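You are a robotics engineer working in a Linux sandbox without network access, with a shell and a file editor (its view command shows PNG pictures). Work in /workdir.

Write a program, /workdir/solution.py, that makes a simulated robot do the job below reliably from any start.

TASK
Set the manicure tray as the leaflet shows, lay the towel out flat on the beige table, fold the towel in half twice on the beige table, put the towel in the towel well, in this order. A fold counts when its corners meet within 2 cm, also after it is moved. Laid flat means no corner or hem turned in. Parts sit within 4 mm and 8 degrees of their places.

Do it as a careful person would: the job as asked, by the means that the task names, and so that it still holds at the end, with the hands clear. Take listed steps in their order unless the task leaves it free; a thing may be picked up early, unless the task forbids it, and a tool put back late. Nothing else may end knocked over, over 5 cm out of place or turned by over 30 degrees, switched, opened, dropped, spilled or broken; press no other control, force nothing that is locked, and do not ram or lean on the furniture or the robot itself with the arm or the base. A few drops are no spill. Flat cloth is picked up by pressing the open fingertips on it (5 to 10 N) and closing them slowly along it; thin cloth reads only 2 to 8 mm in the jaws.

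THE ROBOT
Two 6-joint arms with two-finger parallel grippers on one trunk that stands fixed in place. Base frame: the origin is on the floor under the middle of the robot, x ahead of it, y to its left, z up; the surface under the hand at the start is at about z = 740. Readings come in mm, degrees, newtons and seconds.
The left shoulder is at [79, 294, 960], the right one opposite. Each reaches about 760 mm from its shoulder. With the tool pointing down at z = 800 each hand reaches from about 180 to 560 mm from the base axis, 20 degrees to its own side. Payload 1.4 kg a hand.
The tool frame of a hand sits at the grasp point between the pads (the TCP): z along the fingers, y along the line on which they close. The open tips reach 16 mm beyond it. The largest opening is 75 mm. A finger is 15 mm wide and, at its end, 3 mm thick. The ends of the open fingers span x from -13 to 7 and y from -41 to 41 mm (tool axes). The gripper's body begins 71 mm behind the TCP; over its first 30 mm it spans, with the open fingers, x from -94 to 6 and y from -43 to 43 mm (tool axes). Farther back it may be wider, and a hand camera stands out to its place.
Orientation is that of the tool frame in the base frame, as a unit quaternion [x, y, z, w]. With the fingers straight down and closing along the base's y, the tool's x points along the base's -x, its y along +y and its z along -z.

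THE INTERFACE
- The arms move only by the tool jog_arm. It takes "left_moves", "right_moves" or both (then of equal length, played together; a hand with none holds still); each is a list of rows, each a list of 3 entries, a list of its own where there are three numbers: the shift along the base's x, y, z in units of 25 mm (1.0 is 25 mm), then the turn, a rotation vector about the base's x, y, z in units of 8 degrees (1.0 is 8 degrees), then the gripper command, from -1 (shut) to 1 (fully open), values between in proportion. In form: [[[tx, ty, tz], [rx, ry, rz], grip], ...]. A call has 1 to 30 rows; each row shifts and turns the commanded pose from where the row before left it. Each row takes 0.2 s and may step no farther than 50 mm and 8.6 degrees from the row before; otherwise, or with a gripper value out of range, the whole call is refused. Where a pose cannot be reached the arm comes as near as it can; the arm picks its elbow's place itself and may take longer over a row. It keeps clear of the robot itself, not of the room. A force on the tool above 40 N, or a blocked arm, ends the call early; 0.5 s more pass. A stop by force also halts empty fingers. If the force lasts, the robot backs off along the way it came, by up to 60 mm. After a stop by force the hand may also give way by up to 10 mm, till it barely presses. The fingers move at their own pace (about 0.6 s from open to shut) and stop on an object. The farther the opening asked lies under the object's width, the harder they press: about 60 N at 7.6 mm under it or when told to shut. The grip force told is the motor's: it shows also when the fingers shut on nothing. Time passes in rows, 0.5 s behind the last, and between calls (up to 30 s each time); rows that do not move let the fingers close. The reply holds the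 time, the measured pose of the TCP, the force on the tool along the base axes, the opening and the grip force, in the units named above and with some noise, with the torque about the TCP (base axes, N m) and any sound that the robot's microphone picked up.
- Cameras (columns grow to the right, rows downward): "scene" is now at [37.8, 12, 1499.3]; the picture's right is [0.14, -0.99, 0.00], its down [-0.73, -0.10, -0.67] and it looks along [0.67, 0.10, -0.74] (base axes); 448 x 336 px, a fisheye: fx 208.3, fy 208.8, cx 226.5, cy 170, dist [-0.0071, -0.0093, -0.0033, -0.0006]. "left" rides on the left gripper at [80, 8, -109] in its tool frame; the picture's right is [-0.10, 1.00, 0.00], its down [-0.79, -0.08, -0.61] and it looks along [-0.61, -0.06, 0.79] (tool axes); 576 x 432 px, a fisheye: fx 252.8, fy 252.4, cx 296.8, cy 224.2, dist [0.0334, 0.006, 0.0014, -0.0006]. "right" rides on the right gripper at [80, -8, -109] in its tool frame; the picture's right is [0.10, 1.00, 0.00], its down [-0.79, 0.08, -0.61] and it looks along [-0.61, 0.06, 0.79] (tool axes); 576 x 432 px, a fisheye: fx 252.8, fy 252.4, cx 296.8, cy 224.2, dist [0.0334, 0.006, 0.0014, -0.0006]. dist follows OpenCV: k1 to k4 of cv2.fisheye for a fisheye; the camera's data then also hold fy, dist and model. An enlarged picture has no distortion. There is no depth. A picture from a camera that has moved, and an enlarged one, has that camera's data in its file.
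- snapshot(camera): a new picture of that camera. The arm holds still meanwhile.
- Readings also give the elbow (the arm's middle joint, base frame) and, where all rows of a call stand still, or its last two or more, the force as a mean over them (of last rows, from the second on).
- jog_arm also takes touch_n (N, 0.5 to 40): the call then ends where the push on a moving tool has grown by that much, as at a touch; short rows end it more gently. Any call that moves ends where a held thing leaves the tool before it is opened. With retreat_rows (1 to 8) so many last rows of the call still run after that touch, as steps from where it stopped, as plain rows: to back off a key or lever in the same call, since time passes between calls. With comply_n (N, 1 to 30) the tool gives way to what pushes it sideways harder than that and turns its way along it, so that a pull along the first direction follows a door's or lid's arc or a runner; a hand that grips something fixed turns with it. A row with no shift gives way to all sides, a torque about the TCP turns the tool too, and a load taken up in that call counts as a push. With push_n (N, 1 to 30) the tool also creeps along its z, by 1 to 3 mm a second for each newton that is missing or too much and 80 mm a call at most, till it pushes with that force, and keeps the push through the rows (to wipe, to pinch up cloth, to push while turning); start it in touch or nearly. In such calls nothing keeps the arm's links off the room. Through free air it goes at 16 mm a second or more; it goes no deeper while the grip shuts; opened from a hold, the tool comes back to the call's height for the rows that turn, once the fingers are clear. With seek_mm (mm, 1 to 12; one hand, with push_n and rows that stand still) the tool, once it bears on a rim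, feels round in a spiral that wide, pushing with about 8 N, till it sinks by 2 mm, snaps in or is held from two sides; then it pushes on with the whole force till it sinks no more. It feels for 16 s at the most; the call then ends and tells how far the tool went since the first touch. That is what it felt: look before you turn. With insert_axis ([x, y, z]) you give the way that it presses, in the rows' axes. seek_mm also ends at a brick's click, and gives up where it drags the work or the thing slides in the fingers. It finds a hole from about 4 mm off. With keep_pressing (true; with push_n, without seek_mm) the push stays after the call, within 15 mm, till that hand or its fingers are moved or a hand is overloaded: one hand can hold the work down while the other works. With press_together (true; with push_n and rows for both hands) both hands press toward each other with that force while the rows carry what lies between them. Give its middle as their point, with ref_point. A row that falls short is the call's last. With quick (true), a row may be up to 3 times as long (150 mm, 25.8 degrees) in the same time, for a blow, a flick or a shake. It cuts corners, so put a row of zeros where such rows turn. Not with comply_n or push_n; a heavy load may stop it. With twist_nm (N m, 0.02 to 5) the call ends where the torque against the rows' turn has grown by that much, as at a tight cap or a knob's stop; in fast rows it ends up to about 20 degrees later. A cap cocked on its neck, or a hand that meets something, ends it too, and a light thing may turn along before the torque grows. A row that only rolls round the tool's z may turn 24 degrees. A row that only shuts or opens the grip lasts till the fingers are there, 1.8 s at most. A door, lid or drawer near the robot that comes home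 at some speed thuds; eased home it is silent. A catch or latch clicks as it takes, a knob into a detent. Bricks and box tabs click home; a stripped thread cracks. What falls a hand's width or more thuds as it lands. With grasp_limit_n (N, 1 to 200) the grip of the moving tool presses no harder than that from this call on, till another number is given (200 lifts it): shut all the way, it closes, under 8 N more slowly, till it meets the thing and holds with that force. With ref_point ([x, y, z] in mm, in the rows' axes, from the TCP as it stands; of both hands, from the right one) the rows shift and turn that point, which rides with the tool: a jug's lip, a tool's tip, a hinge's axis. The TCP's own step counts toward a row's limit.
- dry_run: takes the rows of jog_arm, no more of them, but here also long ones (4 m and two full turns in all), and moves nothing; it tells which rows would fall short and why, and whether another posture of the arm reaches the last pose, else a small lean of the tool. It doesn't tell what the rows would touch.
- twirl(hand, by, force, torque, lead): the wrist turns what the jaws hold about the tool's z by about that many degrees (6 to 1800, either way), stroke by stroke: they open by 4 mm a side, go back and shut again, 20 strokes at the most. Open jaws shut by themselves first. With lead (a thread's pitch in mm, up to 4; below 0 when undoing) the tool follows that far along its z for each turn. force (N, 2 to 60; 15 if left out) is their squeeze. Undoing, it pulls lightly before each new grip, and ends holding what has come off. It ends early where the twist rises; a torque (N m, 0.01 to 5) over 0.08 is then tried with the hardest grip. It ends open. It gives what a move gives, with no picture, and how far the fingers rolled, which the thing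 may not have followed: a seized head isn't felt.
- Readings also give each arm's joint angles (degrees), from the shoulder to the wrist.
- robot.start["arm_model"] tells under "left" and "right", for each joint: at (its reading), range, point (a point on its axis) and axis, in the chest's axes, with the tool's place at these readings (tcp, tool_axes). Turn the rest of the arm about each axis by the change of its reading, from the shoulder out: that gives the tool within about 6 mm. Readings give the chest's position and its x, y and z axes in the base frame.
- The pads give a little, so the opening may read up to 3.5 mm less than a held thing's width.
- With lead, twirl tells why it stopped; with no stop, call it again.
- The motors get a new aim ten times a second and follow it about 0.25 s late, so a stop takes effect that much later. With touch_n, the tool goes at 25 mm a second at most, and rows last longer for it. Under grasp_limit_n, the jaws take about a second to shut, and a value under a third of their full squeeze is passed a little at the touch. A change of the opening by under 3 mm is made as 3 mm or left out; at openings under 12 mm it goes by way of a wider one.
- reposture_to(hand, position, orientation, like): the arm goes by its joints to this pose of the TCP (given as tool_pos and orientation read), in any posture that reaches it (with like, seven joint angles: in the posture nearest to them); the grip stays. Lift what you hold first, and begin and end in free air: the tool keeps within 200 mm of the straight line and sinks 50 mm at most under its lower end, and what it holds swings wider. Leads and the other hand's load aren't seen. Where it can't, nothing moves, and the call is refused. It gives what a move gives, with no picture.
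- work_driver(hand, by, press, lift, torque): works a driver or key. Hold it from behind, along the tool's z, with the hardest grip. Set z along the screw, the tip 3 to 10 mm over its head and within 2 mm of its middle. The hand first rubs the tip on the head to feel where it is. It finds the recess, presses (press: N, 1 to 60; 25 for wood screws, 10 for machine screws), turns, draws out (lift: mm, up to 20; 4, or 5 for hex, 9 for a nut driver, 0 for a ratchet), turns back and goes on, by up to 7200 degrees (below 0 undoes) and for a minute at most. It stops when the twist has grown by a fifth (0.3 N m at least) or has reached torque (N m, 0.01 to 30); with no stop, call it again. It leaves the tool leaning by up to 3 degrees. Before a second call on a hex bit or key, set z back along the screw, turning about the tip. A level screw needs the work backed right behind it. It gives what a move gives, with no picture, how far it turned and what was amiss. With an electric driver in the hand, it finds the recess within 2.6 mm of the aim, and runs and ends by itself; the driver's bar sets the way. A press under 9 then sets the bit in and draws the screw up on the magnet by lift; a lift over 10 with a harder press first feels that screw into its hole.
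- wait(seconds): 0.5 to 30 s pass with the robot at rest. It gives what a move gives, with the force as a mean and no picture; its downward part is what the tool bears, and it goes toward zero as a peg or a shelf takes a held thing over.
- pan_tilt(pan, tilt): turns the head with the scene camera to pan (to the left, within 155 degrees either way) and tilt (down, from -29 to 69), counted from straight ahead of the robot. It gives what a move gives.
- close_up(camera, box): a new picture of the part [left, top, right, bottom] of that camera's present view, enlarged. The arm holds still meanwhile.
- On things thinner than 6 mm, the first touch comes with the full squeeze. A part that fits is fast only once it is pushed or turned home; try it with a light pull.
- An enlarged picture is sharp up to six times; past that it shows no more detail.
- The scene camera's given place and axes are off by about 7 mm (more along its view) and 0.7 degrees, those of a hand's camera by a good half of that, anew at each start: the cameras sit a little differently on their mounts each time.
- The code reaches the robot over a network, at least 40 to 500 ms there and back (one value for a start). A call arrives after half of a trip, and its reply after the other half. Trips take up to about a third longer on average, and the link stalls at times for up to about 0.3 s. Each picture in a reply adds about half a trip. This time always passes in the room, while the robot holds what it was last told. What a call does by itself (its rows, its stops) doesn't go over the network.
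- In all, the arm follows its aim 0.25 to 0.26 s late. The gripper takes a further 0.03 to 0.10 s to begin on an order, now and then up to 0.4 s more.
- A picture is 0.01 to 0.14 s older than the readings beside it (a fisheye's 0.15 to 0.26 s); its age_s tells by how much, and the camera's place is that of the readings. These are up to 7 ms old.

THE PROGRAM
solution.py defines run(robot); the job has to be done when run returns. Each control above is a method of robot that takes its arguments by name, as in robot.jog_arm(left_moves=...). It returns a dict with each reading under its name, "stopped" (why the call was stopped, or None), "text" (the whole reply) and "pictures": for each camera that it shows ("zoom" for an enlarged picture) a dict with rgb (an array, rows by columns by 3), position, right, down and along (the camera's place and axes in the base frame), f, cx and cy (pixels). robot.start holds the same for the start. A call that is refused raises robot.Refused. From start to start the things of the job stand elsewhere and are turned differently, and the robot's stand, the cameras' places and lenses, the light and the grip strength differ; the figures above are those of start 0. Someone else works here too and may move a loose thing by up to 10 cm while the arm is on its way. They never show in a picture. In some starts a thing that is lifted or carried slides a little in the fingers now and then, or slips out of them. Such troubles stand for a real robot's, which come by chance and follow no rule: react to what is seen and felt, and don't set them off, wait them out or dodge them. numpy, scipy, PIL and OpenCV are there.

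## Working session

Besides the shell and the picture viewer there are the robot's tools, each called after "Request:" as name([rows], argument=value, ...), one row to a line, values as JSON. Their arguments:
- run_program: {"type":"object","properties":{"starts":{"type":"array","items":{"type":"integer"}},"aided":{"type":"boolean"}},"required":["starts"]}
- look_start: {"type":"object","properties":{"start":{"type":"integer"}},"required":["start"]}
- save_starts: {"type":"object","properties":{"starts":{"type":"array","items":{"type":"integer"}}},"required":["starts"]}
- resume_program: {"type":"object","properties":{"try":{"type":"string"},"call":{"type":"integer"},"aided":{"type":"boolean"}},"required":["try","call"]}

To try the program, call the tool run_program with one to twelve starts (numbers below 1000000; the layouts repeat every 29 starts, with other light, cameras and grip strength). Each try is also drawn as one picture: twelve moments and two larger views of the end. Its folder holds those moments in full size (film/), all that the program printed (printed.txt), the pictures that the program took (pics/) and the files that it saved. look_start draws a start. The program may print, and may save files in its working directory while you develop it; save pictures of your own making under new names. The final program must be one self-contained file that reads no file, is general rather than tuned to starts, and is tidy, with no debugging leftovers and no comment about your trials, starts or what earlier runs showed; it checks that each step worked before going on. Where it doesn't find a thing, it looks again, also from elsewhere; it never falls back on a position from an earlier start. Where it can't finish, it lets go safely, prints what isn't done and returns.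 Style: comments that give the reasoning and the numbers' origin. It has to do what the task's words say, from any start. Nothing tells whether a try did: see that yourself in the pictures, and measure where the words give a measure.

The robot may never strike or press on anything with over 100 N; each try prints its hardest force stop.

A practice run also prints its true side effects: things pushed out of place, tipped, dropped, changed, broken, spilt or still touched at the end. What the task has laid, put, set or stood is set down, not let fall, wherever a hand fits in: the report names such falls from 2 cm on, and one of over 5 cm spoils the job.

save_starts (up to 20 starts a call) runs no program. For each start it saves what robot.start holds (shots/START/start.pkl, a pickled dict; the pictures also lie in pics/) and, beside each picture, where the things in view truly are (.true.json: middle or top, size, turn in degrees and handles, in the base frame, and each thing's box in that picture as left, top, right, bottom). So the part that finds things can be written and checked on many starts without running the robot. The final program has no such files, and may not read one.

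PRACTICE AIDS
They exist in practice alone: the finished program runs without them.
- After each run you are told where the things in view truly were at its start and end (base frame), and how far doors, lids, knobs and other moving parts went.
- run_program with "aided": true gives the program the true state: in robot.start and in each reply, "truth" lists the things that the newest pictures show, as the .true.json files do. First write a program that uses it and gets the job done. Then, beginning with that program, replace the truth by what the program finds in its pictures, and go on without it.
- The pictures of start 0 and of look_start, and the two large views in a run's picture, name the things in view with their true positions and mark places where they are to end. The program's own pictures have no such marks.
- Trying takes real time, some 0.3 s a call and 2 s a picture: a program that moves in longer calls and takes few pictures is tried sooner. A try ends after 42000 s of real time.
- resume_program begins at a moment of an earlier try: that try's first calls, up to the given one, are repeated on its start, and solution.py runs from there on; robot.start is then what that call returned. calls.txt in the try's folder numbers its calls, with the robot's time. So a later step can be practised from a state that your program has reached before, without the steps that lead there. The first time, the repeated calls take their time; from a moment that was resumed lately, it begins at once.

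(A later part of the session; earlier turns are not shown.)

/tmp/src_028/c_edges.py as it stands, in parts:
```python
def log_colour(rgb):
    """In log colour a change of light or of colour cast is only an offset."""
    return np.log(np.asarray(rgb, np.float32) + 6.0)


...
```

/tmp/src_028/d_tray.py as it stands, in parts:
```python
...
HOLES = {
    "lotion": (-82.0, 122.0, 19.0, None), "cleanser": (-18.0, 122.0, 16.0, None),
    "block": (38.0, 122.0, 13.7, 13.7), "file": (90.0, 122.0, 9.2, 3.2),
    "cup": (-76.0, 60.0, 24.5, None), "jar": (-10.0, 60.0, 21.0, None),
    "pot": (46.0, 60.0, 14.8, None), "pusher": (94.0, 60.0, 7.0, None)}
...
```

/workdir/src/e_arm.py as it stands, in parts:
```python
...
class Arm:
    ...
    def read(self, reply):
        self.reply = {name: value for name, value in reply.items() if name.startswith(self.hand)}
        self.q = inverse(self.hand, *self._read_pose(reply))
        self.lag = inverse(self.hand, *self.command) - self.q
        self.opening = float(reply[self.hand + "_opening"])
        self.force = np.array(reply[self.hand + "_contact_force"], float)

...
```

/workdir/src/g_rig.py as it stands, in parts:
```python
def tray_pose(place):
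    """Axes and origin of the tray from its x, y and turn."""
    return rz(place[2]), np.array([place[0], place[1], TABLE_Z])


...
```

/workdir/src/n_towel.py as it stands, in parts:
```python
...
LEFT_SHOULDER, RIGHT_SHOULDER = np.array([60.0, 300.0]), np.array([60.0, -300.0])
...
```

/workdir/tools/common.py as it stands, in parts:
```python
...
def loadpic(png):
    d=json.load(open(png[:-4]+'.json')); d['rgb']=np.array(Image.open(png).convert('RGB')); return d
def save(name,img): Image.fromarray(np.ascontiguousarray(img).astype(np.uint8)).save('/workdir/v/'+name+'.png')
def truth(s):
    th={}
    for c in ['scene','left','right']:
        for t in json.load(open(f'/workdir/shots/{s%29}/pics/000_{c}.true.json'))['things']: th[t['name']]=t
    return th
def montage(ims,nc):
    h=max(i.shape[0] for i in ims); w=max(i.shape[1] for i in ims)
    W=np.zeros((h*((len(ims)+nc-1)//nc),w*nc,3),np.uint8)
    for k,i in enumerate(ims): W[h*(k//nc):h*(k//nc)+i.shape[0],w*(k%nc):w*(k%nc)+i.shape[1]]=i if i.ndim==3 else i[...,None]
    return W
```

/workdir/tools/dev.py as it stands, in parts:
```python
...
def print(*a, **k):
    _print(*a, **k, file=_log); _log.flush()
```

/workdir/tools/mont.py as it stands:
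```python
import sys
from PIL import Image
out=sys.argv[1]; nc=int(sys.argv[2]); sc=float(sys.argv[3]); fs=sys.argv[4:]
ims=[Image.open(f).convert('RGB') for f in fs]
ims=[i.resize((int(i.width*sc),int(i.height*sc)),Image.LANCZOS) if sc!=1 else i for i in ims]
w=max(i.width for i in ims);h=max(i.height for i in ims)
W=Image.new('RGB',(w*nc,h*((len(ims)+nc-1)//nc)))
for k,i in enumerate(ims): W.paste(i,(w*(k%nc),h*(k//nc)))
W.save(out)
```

```bash
cd /workdir; cat tools/dev.py tools/devcloth.py tools/common.py lg.sh /tmp/ed.py
```

```text
# ---- development only
import pickle, base64, sys
np.set_printoptions(precision=1, suppress=True, linewidth=170)
class Counted:
    def __init__(s, robot, n=0):
        s._r = robot; s.n = n; s.start = robot.start; s.Refused = robot.Refused; s.truth = {}; s.t=0
        s._note(robot.start)
    def _note(s, r):
        for t in (r.get('truth') or []): s.truth[t['name']] = t
        s.t = r.get('time_s', s.t)
    def __getattr__(s, name):
        if name.startswith('_'): raise AttributeError(name)
        def f(**kw):
            s.n += 1
            r = getattr(s._r, name)(**kw); s._note(r); s.last = r
            return r
        return f
class _P(pickle.Pickler):
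    def persistent_id(s, o): return 'robot' if isinstance(o, Counted) else None
    def reducer_override(s, o):
        if type(o).__module__ not in ('builtins', 'numpy') and not isinstance(o, type) and type(o).__name__ in globals() and hasattr(o, '__dict__'):
            return (str, ('',)) if False else NotImplemented
        return NotImplemented
def flat(o, memo):
    if isinstance(o, Counted): return ('@robot',)
    if id(o) in memo: return ('@ref', id(o))
    if type(o).__name__ in globals() and hasattr(o, '__dict__'):
        memo[id(o)] = o
        return ('@obj', type(o).__name__, id(o), {k: flat(v, memo) for k, v in o.__dict__.items() if not callable(v)})
    if isinstance(o, dict): return ('@dict', [(flat(k, memo), flat(v, memo)) for k, v in o.items()])
    if isinstance(o, list): return [flat(v, memo) for v in o]
    if isinstance(o, tuple): return ('@tup', [flat(v, memo) for v in o])
    return o
def unflat(o, robot, memo):
    if isinstance(o, tuple):
        if o[0] == '@robot': return robot
        if o[0] == '@ref': return memo[o[1]]
        if o[0] == '@dict': return dict([(unflat(k, robot, memo), unflat(v, robot, memo)) for k, v in o[1]])
        if o[0] == '@tup': return tuple(unflat(v, robot, memo) for v in o[1])
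        x = object.__new__(globals()[o[1]]); memo[o[2]] = x
        for k, v in o[3].items(): x.__dict__[k] = unflat(v, robot, memo)
        return x
    if isinstance(o, dict): return {k: unflat(v, robot, memo) for k, v in o.items()}
    if isinstance(o, list): return [unflat(v, robot, memo) for v in o]
    return o
def checkpoint(robot, name, obj):
    pickle.dump((robot.n, flat(obj, {})), open('ck_%s.pkl' % name, 'wb'))
def restore(robot):
    import zlib
    n, o = pickle.loads(zlib.decompress(base64.b64decode(STATE)))
    robot.n = n
    o = unflat(o, robot, {}); rig = getattr(o, 'rig', o); a, b = rig.arms.values(); a.other, b.other = b, a
    for x in (a, b):
        if not hasattr(x, 'reply'): x.read(robot.wait(seconds=0.5))
    return o
_log = open('log.txt', 'w')
_print = print
def print(*a, **k):
    _print(*a, **k, file=_log); _log.flush()
def show(robot,rig,tag,zoom=True):
    rig.overview(); t=robot.truth['towel']; c=np.array(t['own_corners'])
    if zoom:
        m=np.array(t['centre'],float); rig.close_view(m+np.array([[-200,-200,0],[200,200,0],[-200,200,0],[200,-200,0]]))
    print(tag,'call',robot.n,'t',robot.t,c.astype(int).tolist(),'open',t['lies_open'],'top',t['top_z'],'sides',np.linalg.norm(c-np.roll(c,-1,0),axis=1).astype(int))
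    return np.array([mine(rig,robot,p) for p in c])
def mine(rig,robot,p):
    t=robot.truth['manicure tray']; return rz(rig.tray[2]-t['yaw'])@(np.array(p,float)-[t['centre'][0],t['centre'][1],0])+[rig.tray[0],rig.tray[1],0]
def P(*a): return np.array(a,float)
def pinch(a,xy,R,opening=38,force=5,z=757):
    g=np.r_[xy[:2],z+40]; g0=opening/37.5-1
    a.through([(g+[0,0,50],R),(g,R)],grip=g0); a.settle(g,R,mm=2,tries=2)
    a.through([(np.r_[g[:2],z],R)],step=8,still=1)
    base=a.q+a.lag; d=a.pressing([0,0,-force])
    a._send([base+d*.5,base+d,base+d]+[base+d]*10,[g0]*3+list(np.linspace(g0,-1,8))+[-1,-1]); print('pinch',a.pose()[0],a.force,a.opening)
def load_cal(robot):
    rig=Rig(robot)
    for l,r,fix,head,tray in CALS:
        if np.linalg.norm(np.r_[l,r]-np.r_[robot.start['left_tool_pos'],robot.start['right_tool_pos']])<3:
            for a,f in zip(rig.arms.values(),fix): a.set_fix(np.array(f))
            rig.head_fix=tuple(np.array(h) for h in head); robot.pan_tilt(pan=0,tilt=60)
            rig.rest_both()
            rig.overview(); rig.set_tray(np.array(tray)); rig.find_table(); return rig
    rig.calibrate(); checkpoint(robot,'cal',rig)
    pickle.dump((robot.start['left_tool_pos'],robot.start['right_tool_pos'],[a.fix for a in rig.arms.values()],rig.head_fix,rig.tray),open('cal.pkl','wb'))
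    return rig
_n=[0]
def seen(robot,T,tag,o=None):
    o=o or T.look(); t=robot.truth['towel']; c=np.array([mine(T.rig,robot,p) for p in t['own_corners']])
    print(tag,'call',robot.n,'t',int(robot.t),c.astype(int).tolist(),'open',t['lies_open'],'top',t['top_z'],'sides',np.linalg.norm(c-np.roll(c,-1,0),axis=1).astype(int),'area',int(o.area/100),'rect',o.rectangle()[2].round())
    D=spatial.distance.pdist(c[:,:2])
    if 'fold' in tag or 'well' in tag: n=o.rectangle()[1]; print('   GAPS',D.round(),((c-c[c[:,2].argmin()])[:,:2]@np.c_[n,left_of(n)]).round().astype(int).tolist(),c[:,2].astype(int))
    im=T.plan.rgb.copy(); px=lambda p: tuple(T.plan.to_px(p).round().astype(int).tolist())
    for t in o.tips(): cv2.line(im,px(t.xy-4*t.inward),px(t.xy-16*t.inward),(0,255,0) if t.crisp else (255,255,0),2)
    for k,p in enumerate(c): cv2.circle(im,px(p),3+3*k,(255,0,0),1)
    im=np.ascontiguousarray(im.transpose(1,0,2)[::-1,::-1]); im=cv2.resize(im,None,fx=.7,fy=.7,interpolation=cv2.INTER_AREA); cv2.putText(im,tag,(3,14),0,.5,(255,255,255),1)
    _n[0]+=1; cv2.imwrite('t%02d.png'%_n[0],im[...,::-1]); pickle.dump((T.plan.rgb,T.plan.low,o.points,c),open('t%02d.pkl'%_n[0],'wb'))
    return o,c
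def corners(robot,rig): return np.array([mine(rig,robot,p) for p in robot.truth['towel']['own_corners']])
def rescue(T,e):
    print(' TROUBLE',e)
    for a in (T.left,T.right):
        p,R=a.pose()
        if p[2]<1150:
            a.jaws(40)
            try: a.through([(p+40*UP,R)])
            except Trouble: pass
def true_solids(rig,robot):
    for n,t in robot.truth.items():
        if n in ('manicure tray','towel','beige table','towel well') or 'centre' not in t: continue
        c=mine(rig,robot,t['centre']); s=np.array(t['size'])/2
        if t.get('tilt',0)>5: s[:]=s.max()
        rig.room.solids[n]=Solid(c,rz(t['yaw']),s)
    R,p=tray_pose(rig.tray)
    for n,h in dict(lotion=99,cleanser=84,block=85,file=110,cup=42,jar=44,pot=36,pusher=112).items():
        x,y,r,_=HOLES[n]; rig.room.solids['set '+n]=Solid(p+R@[x,y,6+h/2],R,[r+2,r+2,h/2],True)
def film(rig,tag):
    v=rig.overview(); im=cv2.resize(v.rgb[90:336,60:300],None,fx=1.5,fy=1.5,interpolation=cv2.INTER_CUBIC); cv2.putText(im,tag,(3,14),0,.5,(255,255,255),1)
    _n[0]+=1; cv2.imwrite('t%02d.png'%_n[0],im[...,::-1])
def fences(a,b): m=at((a[:2]+b[:2])/2,0); return (m,unit(at(a[:2]-b[:2],0))),(m,unit(at(b[:2]-a[:2],0)))
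def handpic(a,tag,size=60):
    v=a.look(); p,R=a.pose(); z=a.look_closely(v,p+R[:,2]*14+np.array([[size,0,0],[-size,0,0],[0,size,0],[0,-size,0]]),0)
    im=cv2.resize(z.rgb,(380,380),interpolation=cv2.INTER_AREA); cv2.putText(im,tag,(3,14),0,.5,(255,255,255),1)
    _n[0]+=1; cv2.imwrite('t%02d.png'%_n[0],im[...,::-1])

def spy(robot,T,pics=True):
    look=T.look; H=T.hands; pinch=H.pinch; k=[0]
    def look2(*a):
        o=look(*a); seen(robot,T,str(getattr(T,'last',None)),o); k[0]+=1; checkpoint(robot,'%d'%robot.n,T.rig); return o
    def pinch2(a,p,*args):
        w=pinch(a,p,*args); print(' pinch',a.hand,p.xy,'L',p.layers,'op',p.opening,'cost %.0f yaw %.0f tilt %.0f'%(p.cost,direction(p.R[:,1])-90,math.degrees(math.acos(min(1,-p.R[2,2])))),'->',w)
        if pics and p.layers: handpic(a,'%s L%d %.1f'%(a.hand,p.layers,w))
        return w
    T.look=look2; H.pinch=pinch2
def blockers(rig,arm,q,op=50,lim=45):
    C,r=arm_shapes(arm,[q],op); c=C[0,0]; out={n:(round((s.distance(c)-r).min()),int((s.distance(c)-r).argmin())) for n,s in list(rig.room.solids.items())+[('body%d'%k,b) for k,b in enumerate(rig.room.body)] if (s.distance(c)-r).min()<lim}
    g=gaps_between((C,r),rig.room.other_arm(arm))[0]
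    if g<lim: out['arm']=round(g)
    return out
def tell_stops(rig):
    global drive
    d=drive
    def drive(plans,**k):
        try: d(plans,**k)
        except Trouble as e:
            print('  STOP',str(e)[:150],[(a.hand,a.joints().round().tolist(),blockers(rig,a,a.joints(),a.opening)) for a in rig.arms.values()]); raise
def watch(robot,T):
    H=T.hands; let_go=H.let_go; carry=H.carry; last={}
    def carry2(ways,*a,**k):
        carry(ways,*a,**k)
        inward=a[1] if len(a)>1 else None
        for arm,w in ways.items():
            R=arm.pose()[1]; W=H.held[arm].turned(inward[arm]) if inward else R
            last[arm]='%s miss %s slant %.0f yaw %.0f'%(arm.hand[0],(H.holding(arm)-w[-1]).round().astype(int).tolist(),math.degrees(math.acos(min(1,R[2]@W[2]))),wrap(direction(R[:,1])-direction(W[:,1])))
    def let2(ways,*a,**k):
        if getattr(T,'last','') in ('first_fold','second_fold','put_in_well','lay_toward'):
            T.rig.overview(); print('  let',[last.get(x) for x in ways],[H.holding(x)[:2].round().astype(int).tolist() for x in ways],corners(robot,T.rig).round().astype(int).tolist())
        let_go(ways,*a,**k)
    H.carry=carry2; H.let_go=let2
def capped(T,N):
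    look=T.look; n=[0]
    def f(*a):
        o=look(*a); n[0]+=1
        if n[0]>=N and not a: raise SystemError('cap')
        return o
    T.look=f
def slide(T,xy,vec,force,top=7,opening=40):
    a=T.left; R=tool_R(wrap(direction(vec),180),0); p=at(xy,TABLE_Z+TIP+top)
    T.rig.room.travel(a,a.inverse(p+45*UP,R),opening); a.through([(p+12*UP,R)],step=12); a.settle(p+12*UP,R,mm=1.5,tries=2)
    way=a.commands(a.solve(line([a.pose(),(p,R)],4.0))); push=a.pressing([0,0,-force])
    drive({a:(way+[way[-1]+push*k for k in (.5,1,1)],[a.grip]*(len(way)+3))}); p0=a.pose()[0]; f0=a.force; aim=np.zeros(2); log=[]
    for _ in range(4):
        miss=vec-(a.pose()[0]-p0)[:2]
        if np.linalg.norm(miss)<1.5: break
        way=a.commands(a.solve(line([(p+at(aim,0),R),(p+at(aim+miss,0),R)],3.0)),a.inverse(p+at(aim,0),R)); aim=aim+miss
        drive({a:([q+push for q in way+way[-1:]*2],[a.grip]*(len(way)+2))}); log.append((a.pose()[0]-p0).round(1).tolist())
    here=a.pose()[0]; a.through([(here+10*UP,R),(here+45*UP,R)],step=5)
    print(' slide',xy,vec,force,'z %.1f'%(p0[2]-TABLE_Z-TIP),f0,log)
import sys,pickle,json,glob,os
for f in sorted(glob.glob('/workdir/src/[a-y]_*.py')): exec(compile(open(f).read(),f,'exec'))
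np.set_printoptions(precision=2,suppress=True,linewidth=170)
from PIL import Image
def loadpic(png):
    d=json.load(open(png[:-4]+'.json')); d['rgb']=np.array(Image.open(png).convert('RGB')); return d
def save(name,img): Image.fromarray(np.ascontiguousarray(img).astype(np.uint8)).save('/workdir/v/'+name+'.png')
def truth(s):
    th={}
    for c in ['scene','left','right']:
        for t in json.load(open(f'/workdir/shots/{s%29}/pics/000_{c}.true.json'))['things']: th[t['name']]=t
    return th
def montage(ims,nc):
    h=max(i.shape[0] for i in ims); w=max(i.shape[1] for i in ims)
    W=np.zeros((h*((len(ims)+nc-1)//nc),w*nc,3),np.uint8)
    for k,i in enumerate(ims): W[h*(k//nc):h*(k//nc)+i.shape[0],w*(k%nc):w*(k%nc)+i.shape[1]]=i if i.ndim==3 else i[...,None]
    return W
#!/bin/bash
# lg.sh [grep -v pattern] [starts]: short logs of the latest batch
cd /workdir; n=$(ls runs | tail -1 | cut -c1-3); date; X=${1:-'^ pinch'}; shift; for d in $(if [ $# = 0 ]; then ls -d runs/${n}_*; else for s in $@; do echo runs/${n}_start$s; done; fi); do echo "== $d"; grep -v '^DBG' $d/log.txt | sed -E 's/ \[\[.*\]\] open/ open/; s/ sides \[[^]]*\]//; s/, /,/g; s/ call [0-9]+//' | grep -Ev "$X" | cut -c1-${W:-200}; grep -A30 Traceback $d/printed.txt | tail -4; done
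def sub(f,a,b,n=1):
    s=open(f).read(); assert a in s,(f,a[:60]); open(f,'w').write(s.replace(a,b) if n==0 else s.replace(a,b,n))
def cut(f,a,b,new):
    s=open(f).read(); i=s.index(a); j=s.index(b,i) if b else len(s); open(f,'w').write(s[:i]+new+s[j:])
```

```bash
cd /workdir; cat > /tmp/a.py <<'E'
exec(open('tools/common.py').read())
ims=[]
for s in (0,2,7,25):
    pics,tr,tray,front,side=pickle.load(open(f'runs/018_start{s}/head.pkl','rb'))
    print(s,len(pics),type(pics[0]),tray,front,side)
    ims+= [cv2.resize((p['rgb'] if isinstance(p,dict) else p.rgb),(336,336)) if k else cv2.resize((p['rgb'] if isinstance(p,dict) else p.rgb),(448,336))[:,112:] for k,p in enumerate(pics)]
save('m',montage(ims,6))
for n,t in tr.items(): print(n,t)
E
python /tmp/a.py; ls runs/007_start4 runs/007_start4/pics | head -50
```

```text
0 6 <class 'dict'> [423.99   8.25 -90.37] 216.0 522.0
2 6 <class 'dict'> [391.78 -50.22  -3.97] 182.0 440.0
7 6 <class 'dict'> [ 412.76   31.53 -157.91] 204.0 526.0
25 6 <class 'dict'> [505.74 -16.22  -2.62] 268.0 476.0
manicure tray {'name': 'manicure tray', 'centre': [508.0, -10.0, 752.0], 'size': [230.0, 310.0, 24.0], 'yaw': -1.0, 'tilt': 0, 'foot_top_z': [740.0, 764.0]}
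hand lotion bottle {'name': 'hand lotion bottle', 'centre': [351.0, -535.0, 789.0], 'size': [36.0, 36.0, 99.0], 'yaw': 96.0, 'tilt': 0, 'foot_top_z': [740.0, 839.0]}
cleanser bottle {'name': 'cleanser bottle', 'centre': [530.0, -276.0, 790.0], 'size': [30.0, 30.0, 84.0], 'yaw': 29.0, 'tilt': 0, 'foot_top_z': [748.0, 832.0]}
shine block {'name': 'shine block', 'centre': [528.0, -445.0, 752.0], 'size': [25.0, 25.0, 85.0], 'yaw': 0.0, 'tilt': 90, 'foot_top_z': [740.0, 765.0]}
salon file {'name': 'salon file', 'centre': [573.0, -265.0, 805.0], 'size': [16.0, 4.0, 110.0], 'yaw': -90.0, 'tilt': 2, 'foot_top_z': [750.0, 860.0]}
soaking cup {'name': 'soaking cup', 'centre': [312.0, -436.0, 761.0], 'size': [49.0, 47.0, 42.0], 'yaw': -35.0, 'tilt': 0, 'foot_top_z': [740.0, 782.0]}
cuticle cream jar {'name': 'cuticle cream jar', 'centre': [379.0, -240.0, 770.0], 'size': [42.0, 42.0, 44.0], 'yaw': 88.0, 'tilt': 0, 'foot_top_z': [748.0, 792.0]}
dappen pot {'name': 'dappen pot', 'centre': [612.0, -430.0, 758.0], 'size': [31.0, 29.0, 36.0], 'yaw': -22.0, 'tilt': 0, 'foot_top_z': [740.0, 776.0]}
cuticle pusher {'name': 'cuticle pusher', 'centre': [425.0, -345.0, 806.0], 'size': [12.0, 12.0, 112.0], 'yaw': -90.0, 'tilt': 0, 'foot_top_z': [750.0, 862.0]}
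towel {'name': 'towel', 'centre': [517.0, 248.0, 763.0], 'corners': [[372.0, 199.0, 747.0], [592.0, 221.0, 784.0], [613.0, 309.0, 744.0], [357.0, 207.0, 747.0]], 'top_z': 808.0, 'own_corners': [[613.0, 309.0, 744.0], [527.0, 258.0, 743.0], [357.0, 207.0, 747.0], [568.0, 321.0, 763.0]], 'lies_open': 0.29}
beige table {'name': 'beige table', 'top': [678.0, -440.0, 740.0], 'size': [1830.0, 825.0], 'yaw': -90.0}
towel well {'name': 'towel well', 'top': [507.0, -72.0, 746.0], 'size': [218.0, 174.0], 'yaw': -1.0}
manicure board {'name': 'manicure board', 'centre': [460.0, -305.0, 754.0], 'size': [140.0, 300.0, 28.0], 'yaw': -90.0, 'tilt': 0, 'foot_top_z': [740.0, 768.0]}
manicure tray leaflet {'name': 'manicure tray leaflet', 'centre': [783.0, -210.0, 873.0], 'size': [420.0, 193.0, 265.0], 'yaw': -95.0, 'tilt': 0, 'foot_top_z': [740.0, 1005.0]}
runs/007_start4:
calls.txt
film
film.png
pics
printed.txt
solution.py

runs/007_start4/pics:
000_left.json
000_left.png
000_right.json
000_right.png
000_scene.json
000_scene.png
005_scene.json
005_scene.png
006_zoom.json
006_zoom.png
007_zoom.json
007_zoom.png
008_zoom.json
008_zoom.png
009_zoom.json
009_zoom.png
010_zoom.json
010_zoom.png
014_right.json
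014_right.png
015_zoom.json
015_zoom.png
016_zoom.json
016_zoom.png
017_zoom.json
017_zoom.png
018_zoom.json
018_zoom.png
019_zoom.json
019_zoom.png
020_zoom.json
020_zoom.png
021_zoom.json
021_zoom.png
022_zoom.json
022_zoom.png
024_right.json
024_right.png
025_zoom.json
025_zoom.png
026_zoom.json
```

View /workdir/v/m.png

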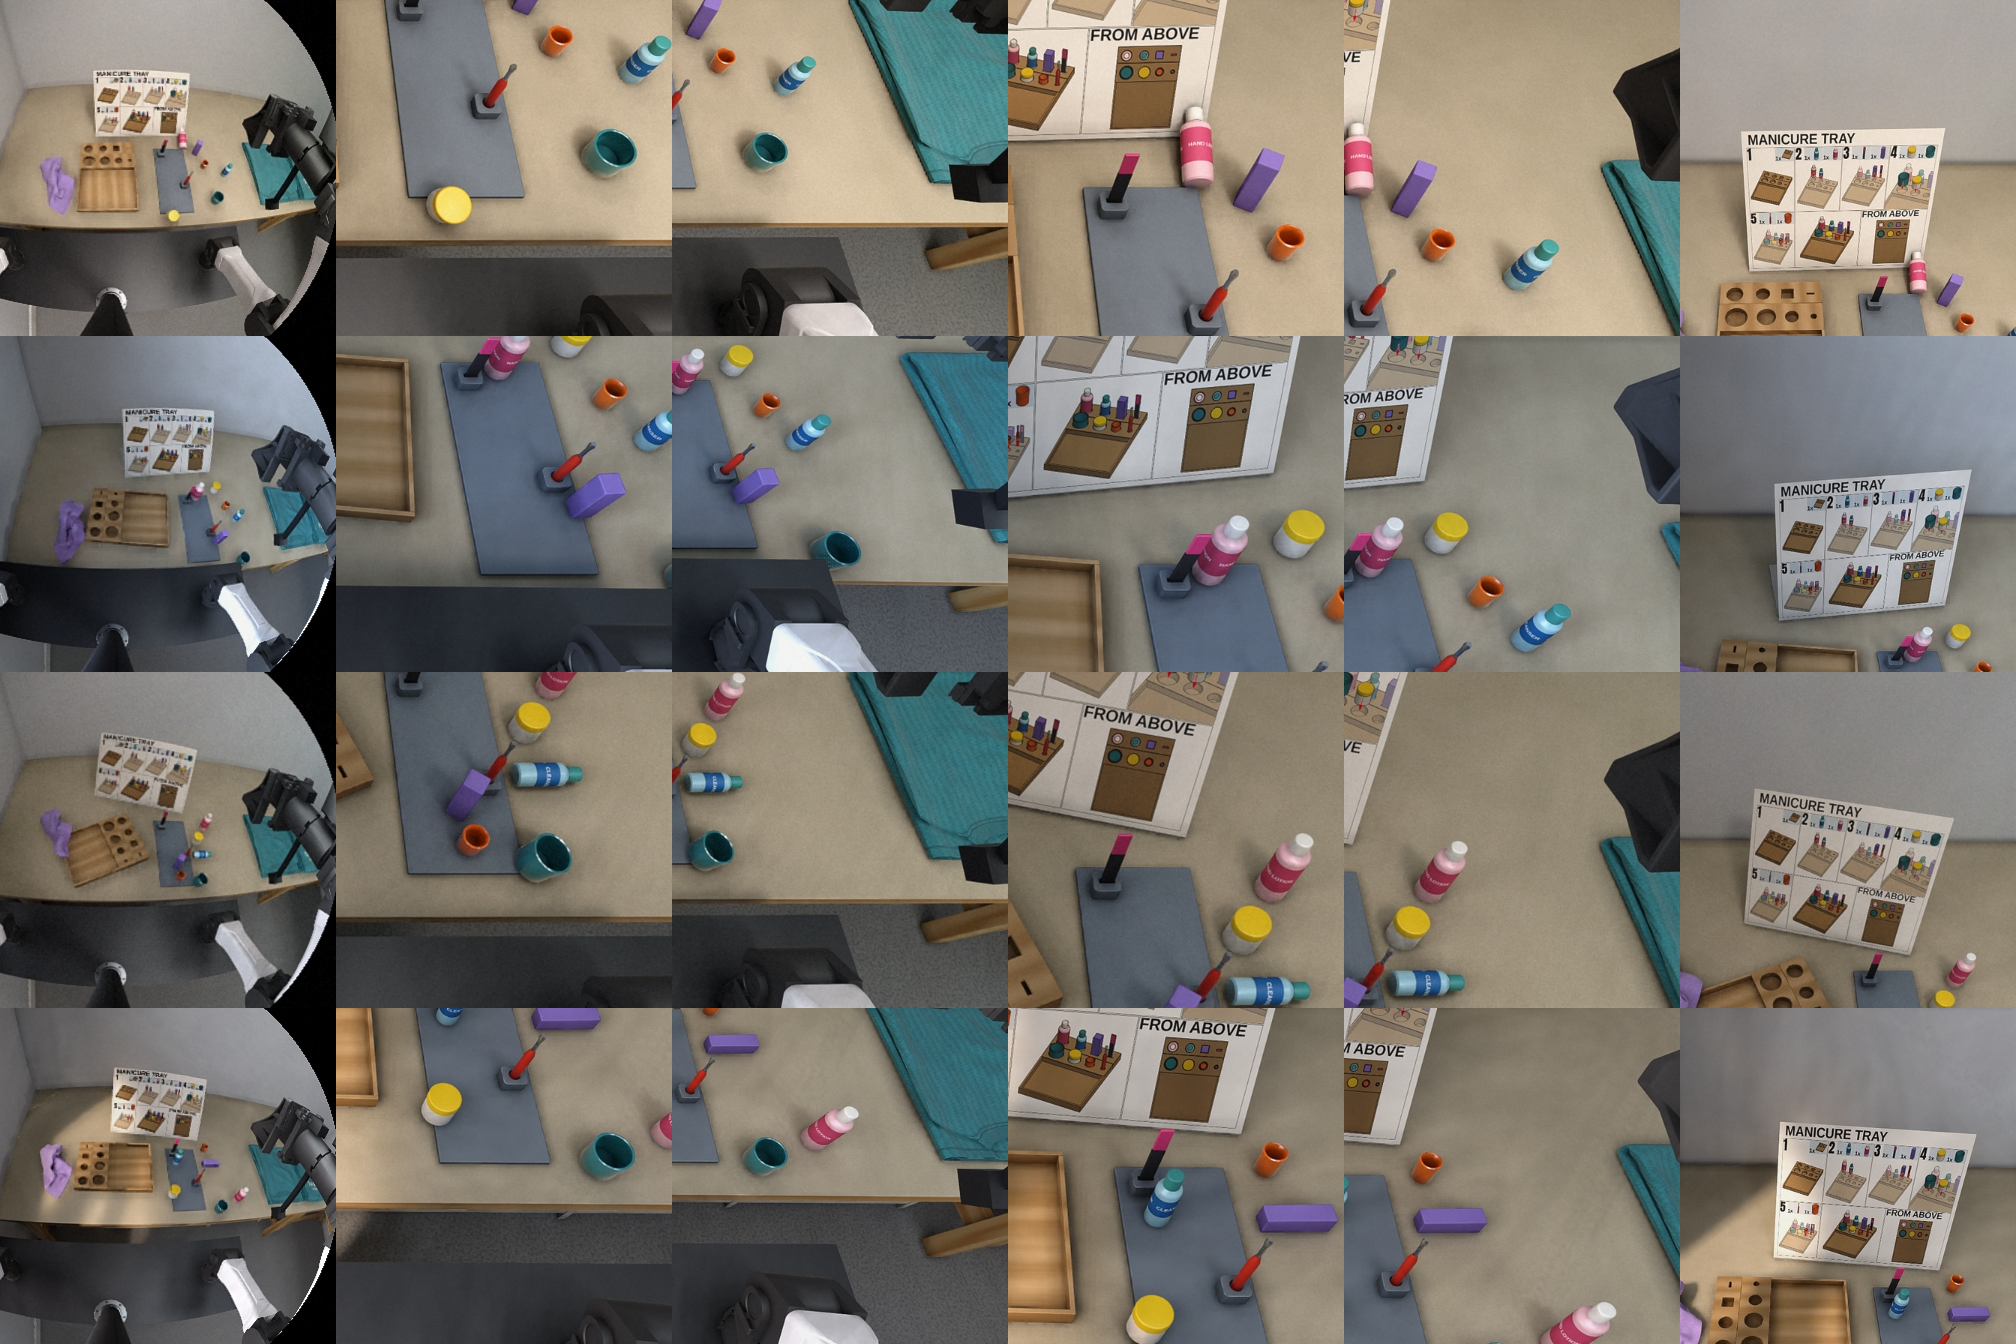

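```bash
cd /workdir; ls runs/007_start4/pics | grep png | tr '\n' ' '; python tools/mont.py v/m.png 4 0.8 runs/007_start4/pics/0{14_right,15_zoom,16_zoom,17_zoom,18_zoom,19_zoom,20_zoom,21_zoom,22_zoom,24_right,25_zoom,26_zoom}.png; head -c 3000 v/all.txt
```

```text
000_left.png 000_right.png 000_scene.png 005_scene.png 006_zoom.png 007_zoom.png 008_zoom.png 009_zoom.png 010_zoom.png 014_right.png 015_zoom.png 016_zoom.png 017_zoom.png 018_zoom.png 019_zoom.png 020_zoom.png 021_zoom.png 022_zoom.png 024_right.png 025_zoom.png 026_zoom.png 027_zoom.png 028_zoom.png 029_zoom.png 030_zoom.png 032_zoom.png 037_left.png 038_zoom.png 039_zoom.png 040_zoom.png 043_left.png 044_zoom.png --- 0
   beige table {top: [627, -390, 740], size: [1830, 825], yaw: -90}
   cleanser bottle {centre: [430, -504, 782], size: [30, 30, 84], yaw: 74, tilt: 0, foot_top_z: [740, 824]}
   cuticle cream jar {centre: [244, -225, 766], size: [42, 42, 44], yaw: -176, tilt: 17, foot_top_z: [739, 794]}
   cuticle pusher {centre: [375, -295, 806], size: [12, 12, 112], yaw: -90, tilt: 0, foot_top_z: [750, 862]}
   dappen pot {centre: [470, -406, 758], size: [31, 29, 36], yaw: 161, tilt: 0, foot_top_z: [740, 776]}
   hand lotion bottle {centre: [605, -326, 768], size: [36, 36, 99], yaw: -117, tilt: 76, foot_top_z: [733, 804]}
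   manicure board {centre: [410, -255, 754], size: [140, 300, 28], yaw: -90, tilt: 0, foot_top_z: [740, 768]}
   manicure tray {centre: [425, 16, 752], size: [230, 310, 24], yaw: -89, tilt: 0, foot_top_z: [740, 764]}
   salon file {centre: [522, -215, 805], size: [16, 4, 110], yaw: -90, tilt: 3, foot_top_z: [750, 860]}
   shine block {centre: [542, -382, 782], size: [25, 25, 85], yaw: 152, tilt: 0, foot_top_z: [740, 825]}
   soaking cup {centre: [308, -430, 761], size: [49, 47, 42], yaw: -95, tilt: 0, foot_top_z: [740, 782]}
   towel {centre: [410, 228, 764], top_z: 810, own_corners: [[500, 294, 744], [417, 238, 743], [254, 177, 750], [454, 303, 762]], lies_open: 0.28}
   towel well {top: [363, 15, 746], size: [218, 174], yaw: -89}
--- 1
   beige table {top: [627, -440, 740], size: [1830, 825], yaw: -90}
   cleanser bottle {centre: [348, -471, 782], size: [30, 30, 84], yaw: -127, tilt: 0, foot_top_z: [740, 824]}
   cuticle cream jar {centre: [515, -491, 762], size: [42, 42, 44], yaw: 22, tilt: 0, foot_top_z: [740, 784]}
   cuticle pusher {centre: [379, -332, 806], size: [12, 12, 112], yaw: -88, tilt: 0, foot_top_z: [750, 862]}
   dappen pot {centre: [458, -296, 766], size: [31, 29, 36], yaw: -3, tilt: 0, foot_top_z: [748, 784]}
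   hand lotion bottle {centre: [468, -427, 758], size: [36, 36, 99], yaw: 4, tilt: 90, foot_top_z: [737, 778]}
   manicure board {centre: [413, -290, 754], size: [140, 300, 28], yaw: -88, tilt: 0, foot_top_z: [740, 768]}
   manicure tray {centre: [385, -49, 752], size: [230, 310, 24], yaw: -91, tilt: 0, foot_top_z: [740, 764]}
   salon file {centre: [524, -246, 805], size: [16, 4, 110], yaw: -88, tilt: 2, foot_top_z: [750, 860]}
   shine block {centre: [304, -408, 782], size: [25, 25, 85], yaw: -79, tilt: 0, foot_top_z: [740, 825]}
   soaking cup {centre: [529, -316, 769], size: [49, 47, 42], yaw: 127, tilt: 0, foot_top_z: [748, 790]}
   towel {centre: [475, 195, 764], top_z: 808, own_corners: [[572, 256, 744], [485, 208, 743], [319, 156, 749], [517, 267, 763]], lies_open: 0.25}
   towel well {top: [324, -47, 746], size: [218, 174], yaw: -91}
--- 2
   beige table {top: [577, -490, 740], size: [1830, 825], yaw: -90}
   cleanser bottle {centre: [382, -529, 782], size: [30, 30, 84], yaw: 90, tilt: 0, foot_top_z: [740, 824]}
   cuticle cream jar {centre: [536, -460, 762], size: [42, 42, 44], yaw: -140, tilt: 0, foot_
```

View /workdir/v/m.png

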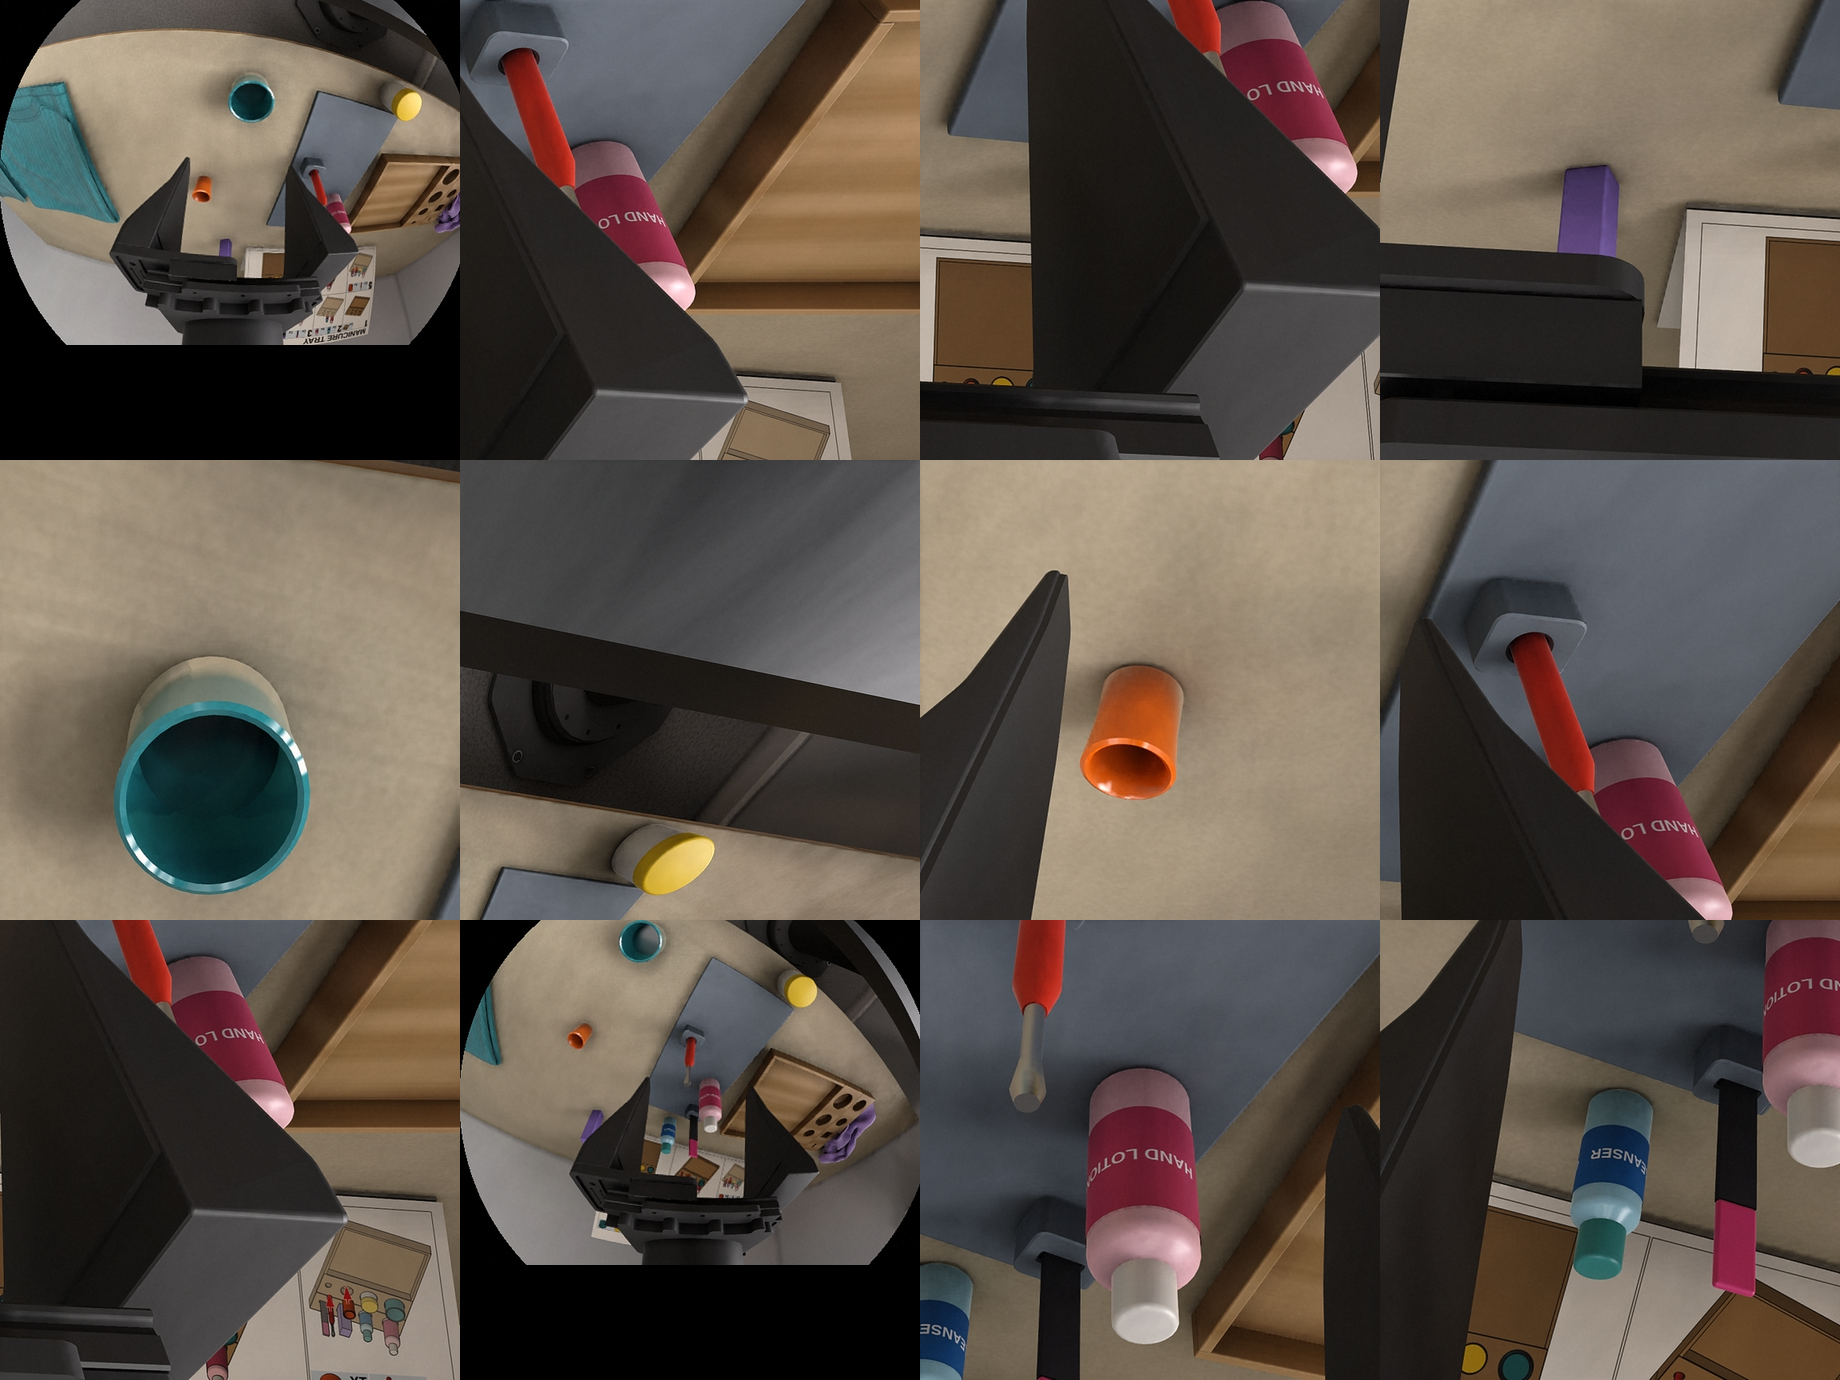

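```bash
cd /workdir; cat > /tmp/a.py <<'E'
exec(open('tools/common.py').read())
N=dict(cleanser='cleanser bottle',lotion='hand lotion bottle',file='salon file',block='shine block',jar='cuticle cream jar',cup='soaking cup',pusher='cuticle pusher',pot='dappen pot')
print('   ',*['%-12s'%n for n in N])
for s in range(29):
    t=truth(s); tr=t['manicure tray']; R,p=tray_pose([*tr['centre'][:2],tr['yaw']]); out=[]
    for n,m in N.items():
        h=p+R@[*HOLES[n][:2],0]; c=np.array(t[m]['centre'][:2]) if m in t else np.zeros(2)
        out.append('%3d>%3d %s'%(np.linalg.norm(c-RIGHT_SHOULDER),np.linalg.norm(h[:2]-RIGHT_SHOULDER),'L%3d'%np.linalg.norm(c-LEFT_SHOULDER) if n in('file','pusher') else 't%-3d'%t[m]['tilt'] if m in t and t[m]['tilt']>3 else '    '))
    print('%2d '%s,*out)
E
python /tmp/a.py
```

```text
    cleanser     lotion       file         block        jar          cup          pusher       pot         
 0  422>591      545>629 t76  469>539 L691 488>562      198>536 t17  280>577      315>481 L673 423>504     
 1  334>520      427>557 t90  467>472 L716 266>493      493>464      469>505      320>413 L707 398>434     
 2  395>490      432>455      406>562 L726 250>526      502>447      255>406      272>523 L732 427>487     
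 3  299>618      363>644      514>587 L763 457>599      542>558      531>587      367>525 L741 221>538 t89 
 4  537>527      398>482      470>611 L692 610>570      193>494      240>443      315>581 L673 416>540     
 5  291>353      539>404      445>281 L756 394>313      380>391 t88  373>438      310>332 L753 552>357     
 6  508>384      245>350      470>456 L692 330>419      195>439      397>408      315>503 L673 390>472     
 7  337>485 t90  485>549      470>378 L692 284>430      406>487      215>552 t15  315>386 L673 236>433     
 8  183>549      400>574      463>522 L769 394>532      240>488      220>517 t19  329>460 L763 538>470     
 9  293>424      335>485      535>321 L793 460>370      228>438      412>498 t13  392>345 L769 598>387     
10  519>540 t90  574>562      436>519 L733 282>526      500>478 t19  266>503 t14  310>457 L747 466>464     
11  565>416      435>467      470>342 L692 361>376      343>454      552>501      315>391 L673 233>418     
12  277>528      387>535      414>533 L699 474>527      263>465      197>473      268>472 L697 489>466     
13  605>395      563>457      513>291 L800 674>341      233>407 t16  441>468      377>314 L785 452>356     
14  247>562      432>607      420>496 L702 444>526      333>512      290>561      271>443 L693 370>473     
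15  552>577      512>618      514>517 L763 245>544      318>524      233>570 t13  367>462 L741 601>489     
16  534>577 t90  210>606      460>541 L681 415>556      246>517      457>550      305>480 L665 525>495     
17  471>587      474>632      519>522 L726 338>552      302>537      588>586      365>469 L698 484>499     
18  416>532      496>572      463>476 L769 544>501      234>478      333>523      329>419 L763 312>444     
19  465>565      340>605      470>508 L692 281>534      416>511      207>555      315>452 L673 497>477     
20  436>521      292>553      421>482 L701 520>498 t90  280>463      173>499      270>421 L688 396>438     
21  383>439      540>489      466>366 L685 438>399      484>477      231>524      310>415 L665 251>442     
22  407>594      291>622      470>560 L692 462>574      367>534      415>565      315>499 L673 321>513     
23  417>312 t71  478>288      463>375 L770 551>342      266>372      338>350      329>425 L763 385>398     
24  289>565      342>605      470>507 L692 272>533      300>511      518>556      315>451 L673 520>477     
25  470>597      374>553      514>678 L763 489>638 t90  324>561      286>512      367>645 L741 567>605     
26  192>592      528>621      470>557 L692 423>572      579>533      361>565      315>496 L673 309>511     
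27  605>482 t60  450>529      530>415 L692 487>445      442>524      456>567      369>466 L655 269>491     
28  482>508      471>533      413>483 L692 487>492      161>447      404>475      266>421 L691 279>430     
```

```bash
cd /workdir; cat > /tmp/a.py <<'E'
exec(open('tools/common.py').read())
L=lambda n: loadpic(f'runs/007_start4/pics/{n}.png')['rgb']
def at_(n,pts,table):
    im=log_colour(cv2.blur(L(n),(5,5))); t=im[table[1],table[0]]
    for k,(x,y) in pts.items():
        c=im[y,x]; d=c-t; print('%-12s rel r-g %.2f b-g %.2f lum %.2f   abs r-g %.2f b-g %.2f'%(k,d[0]-d[1],d[2]-d[1],d.mean(),c[0]-c[1],c[2]-c[1]))
f=lambda x,y,cx,cy:(int((x-460*cx)/.8),int((y-460*cy)/.8))
at_('025_zoom',dict(table=f(1260,1130,2,2),label=f(1140,1130,2,2),pink=f(1140,1085,2,2),shoulder=f(1110,1250,2,2),cap=f(1140,1285,2,2),captop=f(1145,1320,2,2),red=f(1040,960,2,2),metal=f(1032,1050,2,2),board=f(1200,980,2,2),holder=f(1040,1215,2,2),file=f(1060,1320,2,2),wood=f(1260,1310,2,2)),f(1260,1130,2,2))
at_('026_zoom',dict(lblue=f(1618,1108,3,2),blue=f(1618,1135,3,2),lblue2=f(1610,1195,3,2),tealcap=f(1600,1230,3,2),tealtop=f(1598,1262,3,2),filepink=f(1735,1250,3,2),file=f(1735,1150,3,2),paper=f(1620,1310,3,2),finger=f(1440,1200,3,2)),f(1540,1130,3,2))
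at_('018_zoom',dict(rim=f(210,707,0,1),inside=f(210,840,0,1),inside2=f(210,760,0,1),side=f(210,690,0,1)),f(380,600,0,1))
at_('019_zoom',dict(yellow=f(675,865,1,1),white=f(630,850,1,1)),f(800,880,1,1))
at_('020_zoom',dict(orange=f(1140,710,2,1),inside=f(1128,760,2,1),foot=f(1140,675,2,1)),f(1280,700,2,1))
at_('017_zoom',dict(purple=f(1580,210,3,0),purple2=f(1608,220,3,0),paper=f(1740,225,3,0)),f(1520,100,3,0))
E
python /tmp/a.py; python - <<'E'
import json
print(json.load(open('/workdir/runs/007_start4/pics/025_zoom.json')))
E
python tools/mont.py v/m.png 3 1.0 runs/007_start4/pics/0{27,28,29,30,32}_zoom.png runs/007_start4/pics/007_zoom.png
```

```text
table        rel r-g 0.00 b-g 0.00 lum 0.00   abs r-g 0.13 b-g -0.21
label        rel r-g 1.02 b-g 0.59 lum -0.44   abs r-g 1.15 b-g 0.38
pink         rel r-g 0.19 b-g 0.27 lum 0.03   abs r-g 0.33 b-g 0.06
shoulder     rel r-g 0.15 b-g 0.25 lum 0.48   abs r-g 0.28 b-g 0.04
cap          rel r-g -0.05 b-g 0.13 lum 0.38   abs r-g 0.09 b-g -0.08
captop       rel r-g -0.10 b-g 0.18 lum 0.82   abs r-g 0.04 b-g -0.03
red          rel r-g 1.22 b-g -0.09 lum -0.51   abs r-g 1.35 b-g -0.30
metal        rel r-g -0.11 b-g 0.19 lum 0.12   abs r-g 0.02 b-g -0.02
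board        rel r-g -0.19 b-g 0.29 lum 0.16   abs r-g -0.05 b-g 0.08
holder       rel r-g -0.16 b-g 0.32 lum -0.86   abs r-g -0.03 b-g 0.11
file         rel r-g -0.09 b-g 0.25 lum -1.17   abs r-g 0.04 b-g 0.04
wood         rel r-g 0.13 b-g -0.19 lum 0.08   abs r-g 0.26 b-g -0.40
lblue        rel r-g -0.36 b-g 0.22 lum -0.47   abs r-g -0.25 b-g 0.03
blue         rel r-g -0.93 b-g 0.76 lum -1.15   abs r-g -0.82 b-g 0.57
lblue2       rel r-g -0.37 b-g 0.26 lum 0.07   abs r-g -0.26 b-g 0.07
tealcap      rel r-g -0.90 b-g 0.13 lum -0.57   abs r-g -0.79 b-g -0.07
tealtop      rel r-g -0.87 b-g 0.18 lum -0.15   abs r-g -0.76 b-g -0.02
filepink     rel r-g 1.18 b-g 0.81 lum -0.30   abs r-g 1.29 b-g 0.61
file         rel r-g -0.03 b-g 0.28 lum -1.41   abs r-g 0.08 b-g 0.08
paper        rel r-g -0.04 b-g 0.11 lum 0.40   abs r-g 0.07 b-g -0.08
finger       rel r-g -0.01 b-g 0.14 lum -0.94   abs r-g 0.10 b-g -0.05
rim          rel r-g -0.87 b-g 0.21 lum -0.32   abs r-g -0.78 b-g 0.06
inside       rel r-g -1.24 b-g 0.16 lum -1.61   abs r-g -1.15 b-g 0.00
inside2      rel r-g -0.98 b-g 0.21 lum -1.63   abs r-g -0.89 b-g 0.05
side         rel r-g -0.18 b-g 0.05 lum -0.24   abs r-g -0.08 b-g -0.11
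yellow       rel r-g 0.04 b-g -0.55 lum 0.20   abs r-g 0.16 b-g -0.71
white        rel r-g -0.04 b-g 0.05 lum -0.40   abs r-g 0.07 b-g -0.11
orange       rel r-g 0.70 b-g -0.90 lum -0.64   abs r-g 0.82 b-g -1.06
inside       rel r-g 1.06 b-g -1.12 lum -1.66   abs r-g 1.18 b-g -1.29
foot         rel r-g 0.54 b-g -0.36 lum -0.76   abs r-g 0.65 b-g -0.53
purple       rel r-g 0.16 b-g 0.70 lum -0.49   abs r-g 0.26 b-g 0.54
purple2      rel r-g 0.15 b-g 0.70 lum -0.31   abs r-g 0.25 b-g 0.54
paper        rel r-g -0.03 b-g 0.09 lum 0.03   abs r-g 0.07 b-g -0.07
{'position': [240.2, -343.1, 1022.2], 'right': [-0.4348, 0.9003, -0.0198], 'down': [0.5932, 0.3029, 0.7459], 'along': [0.6775, 0.3126, -0.6658], 'f': 1270.1, 'cx': 195.7, 'cy': 316.0, 'age_s': 0.21}
```

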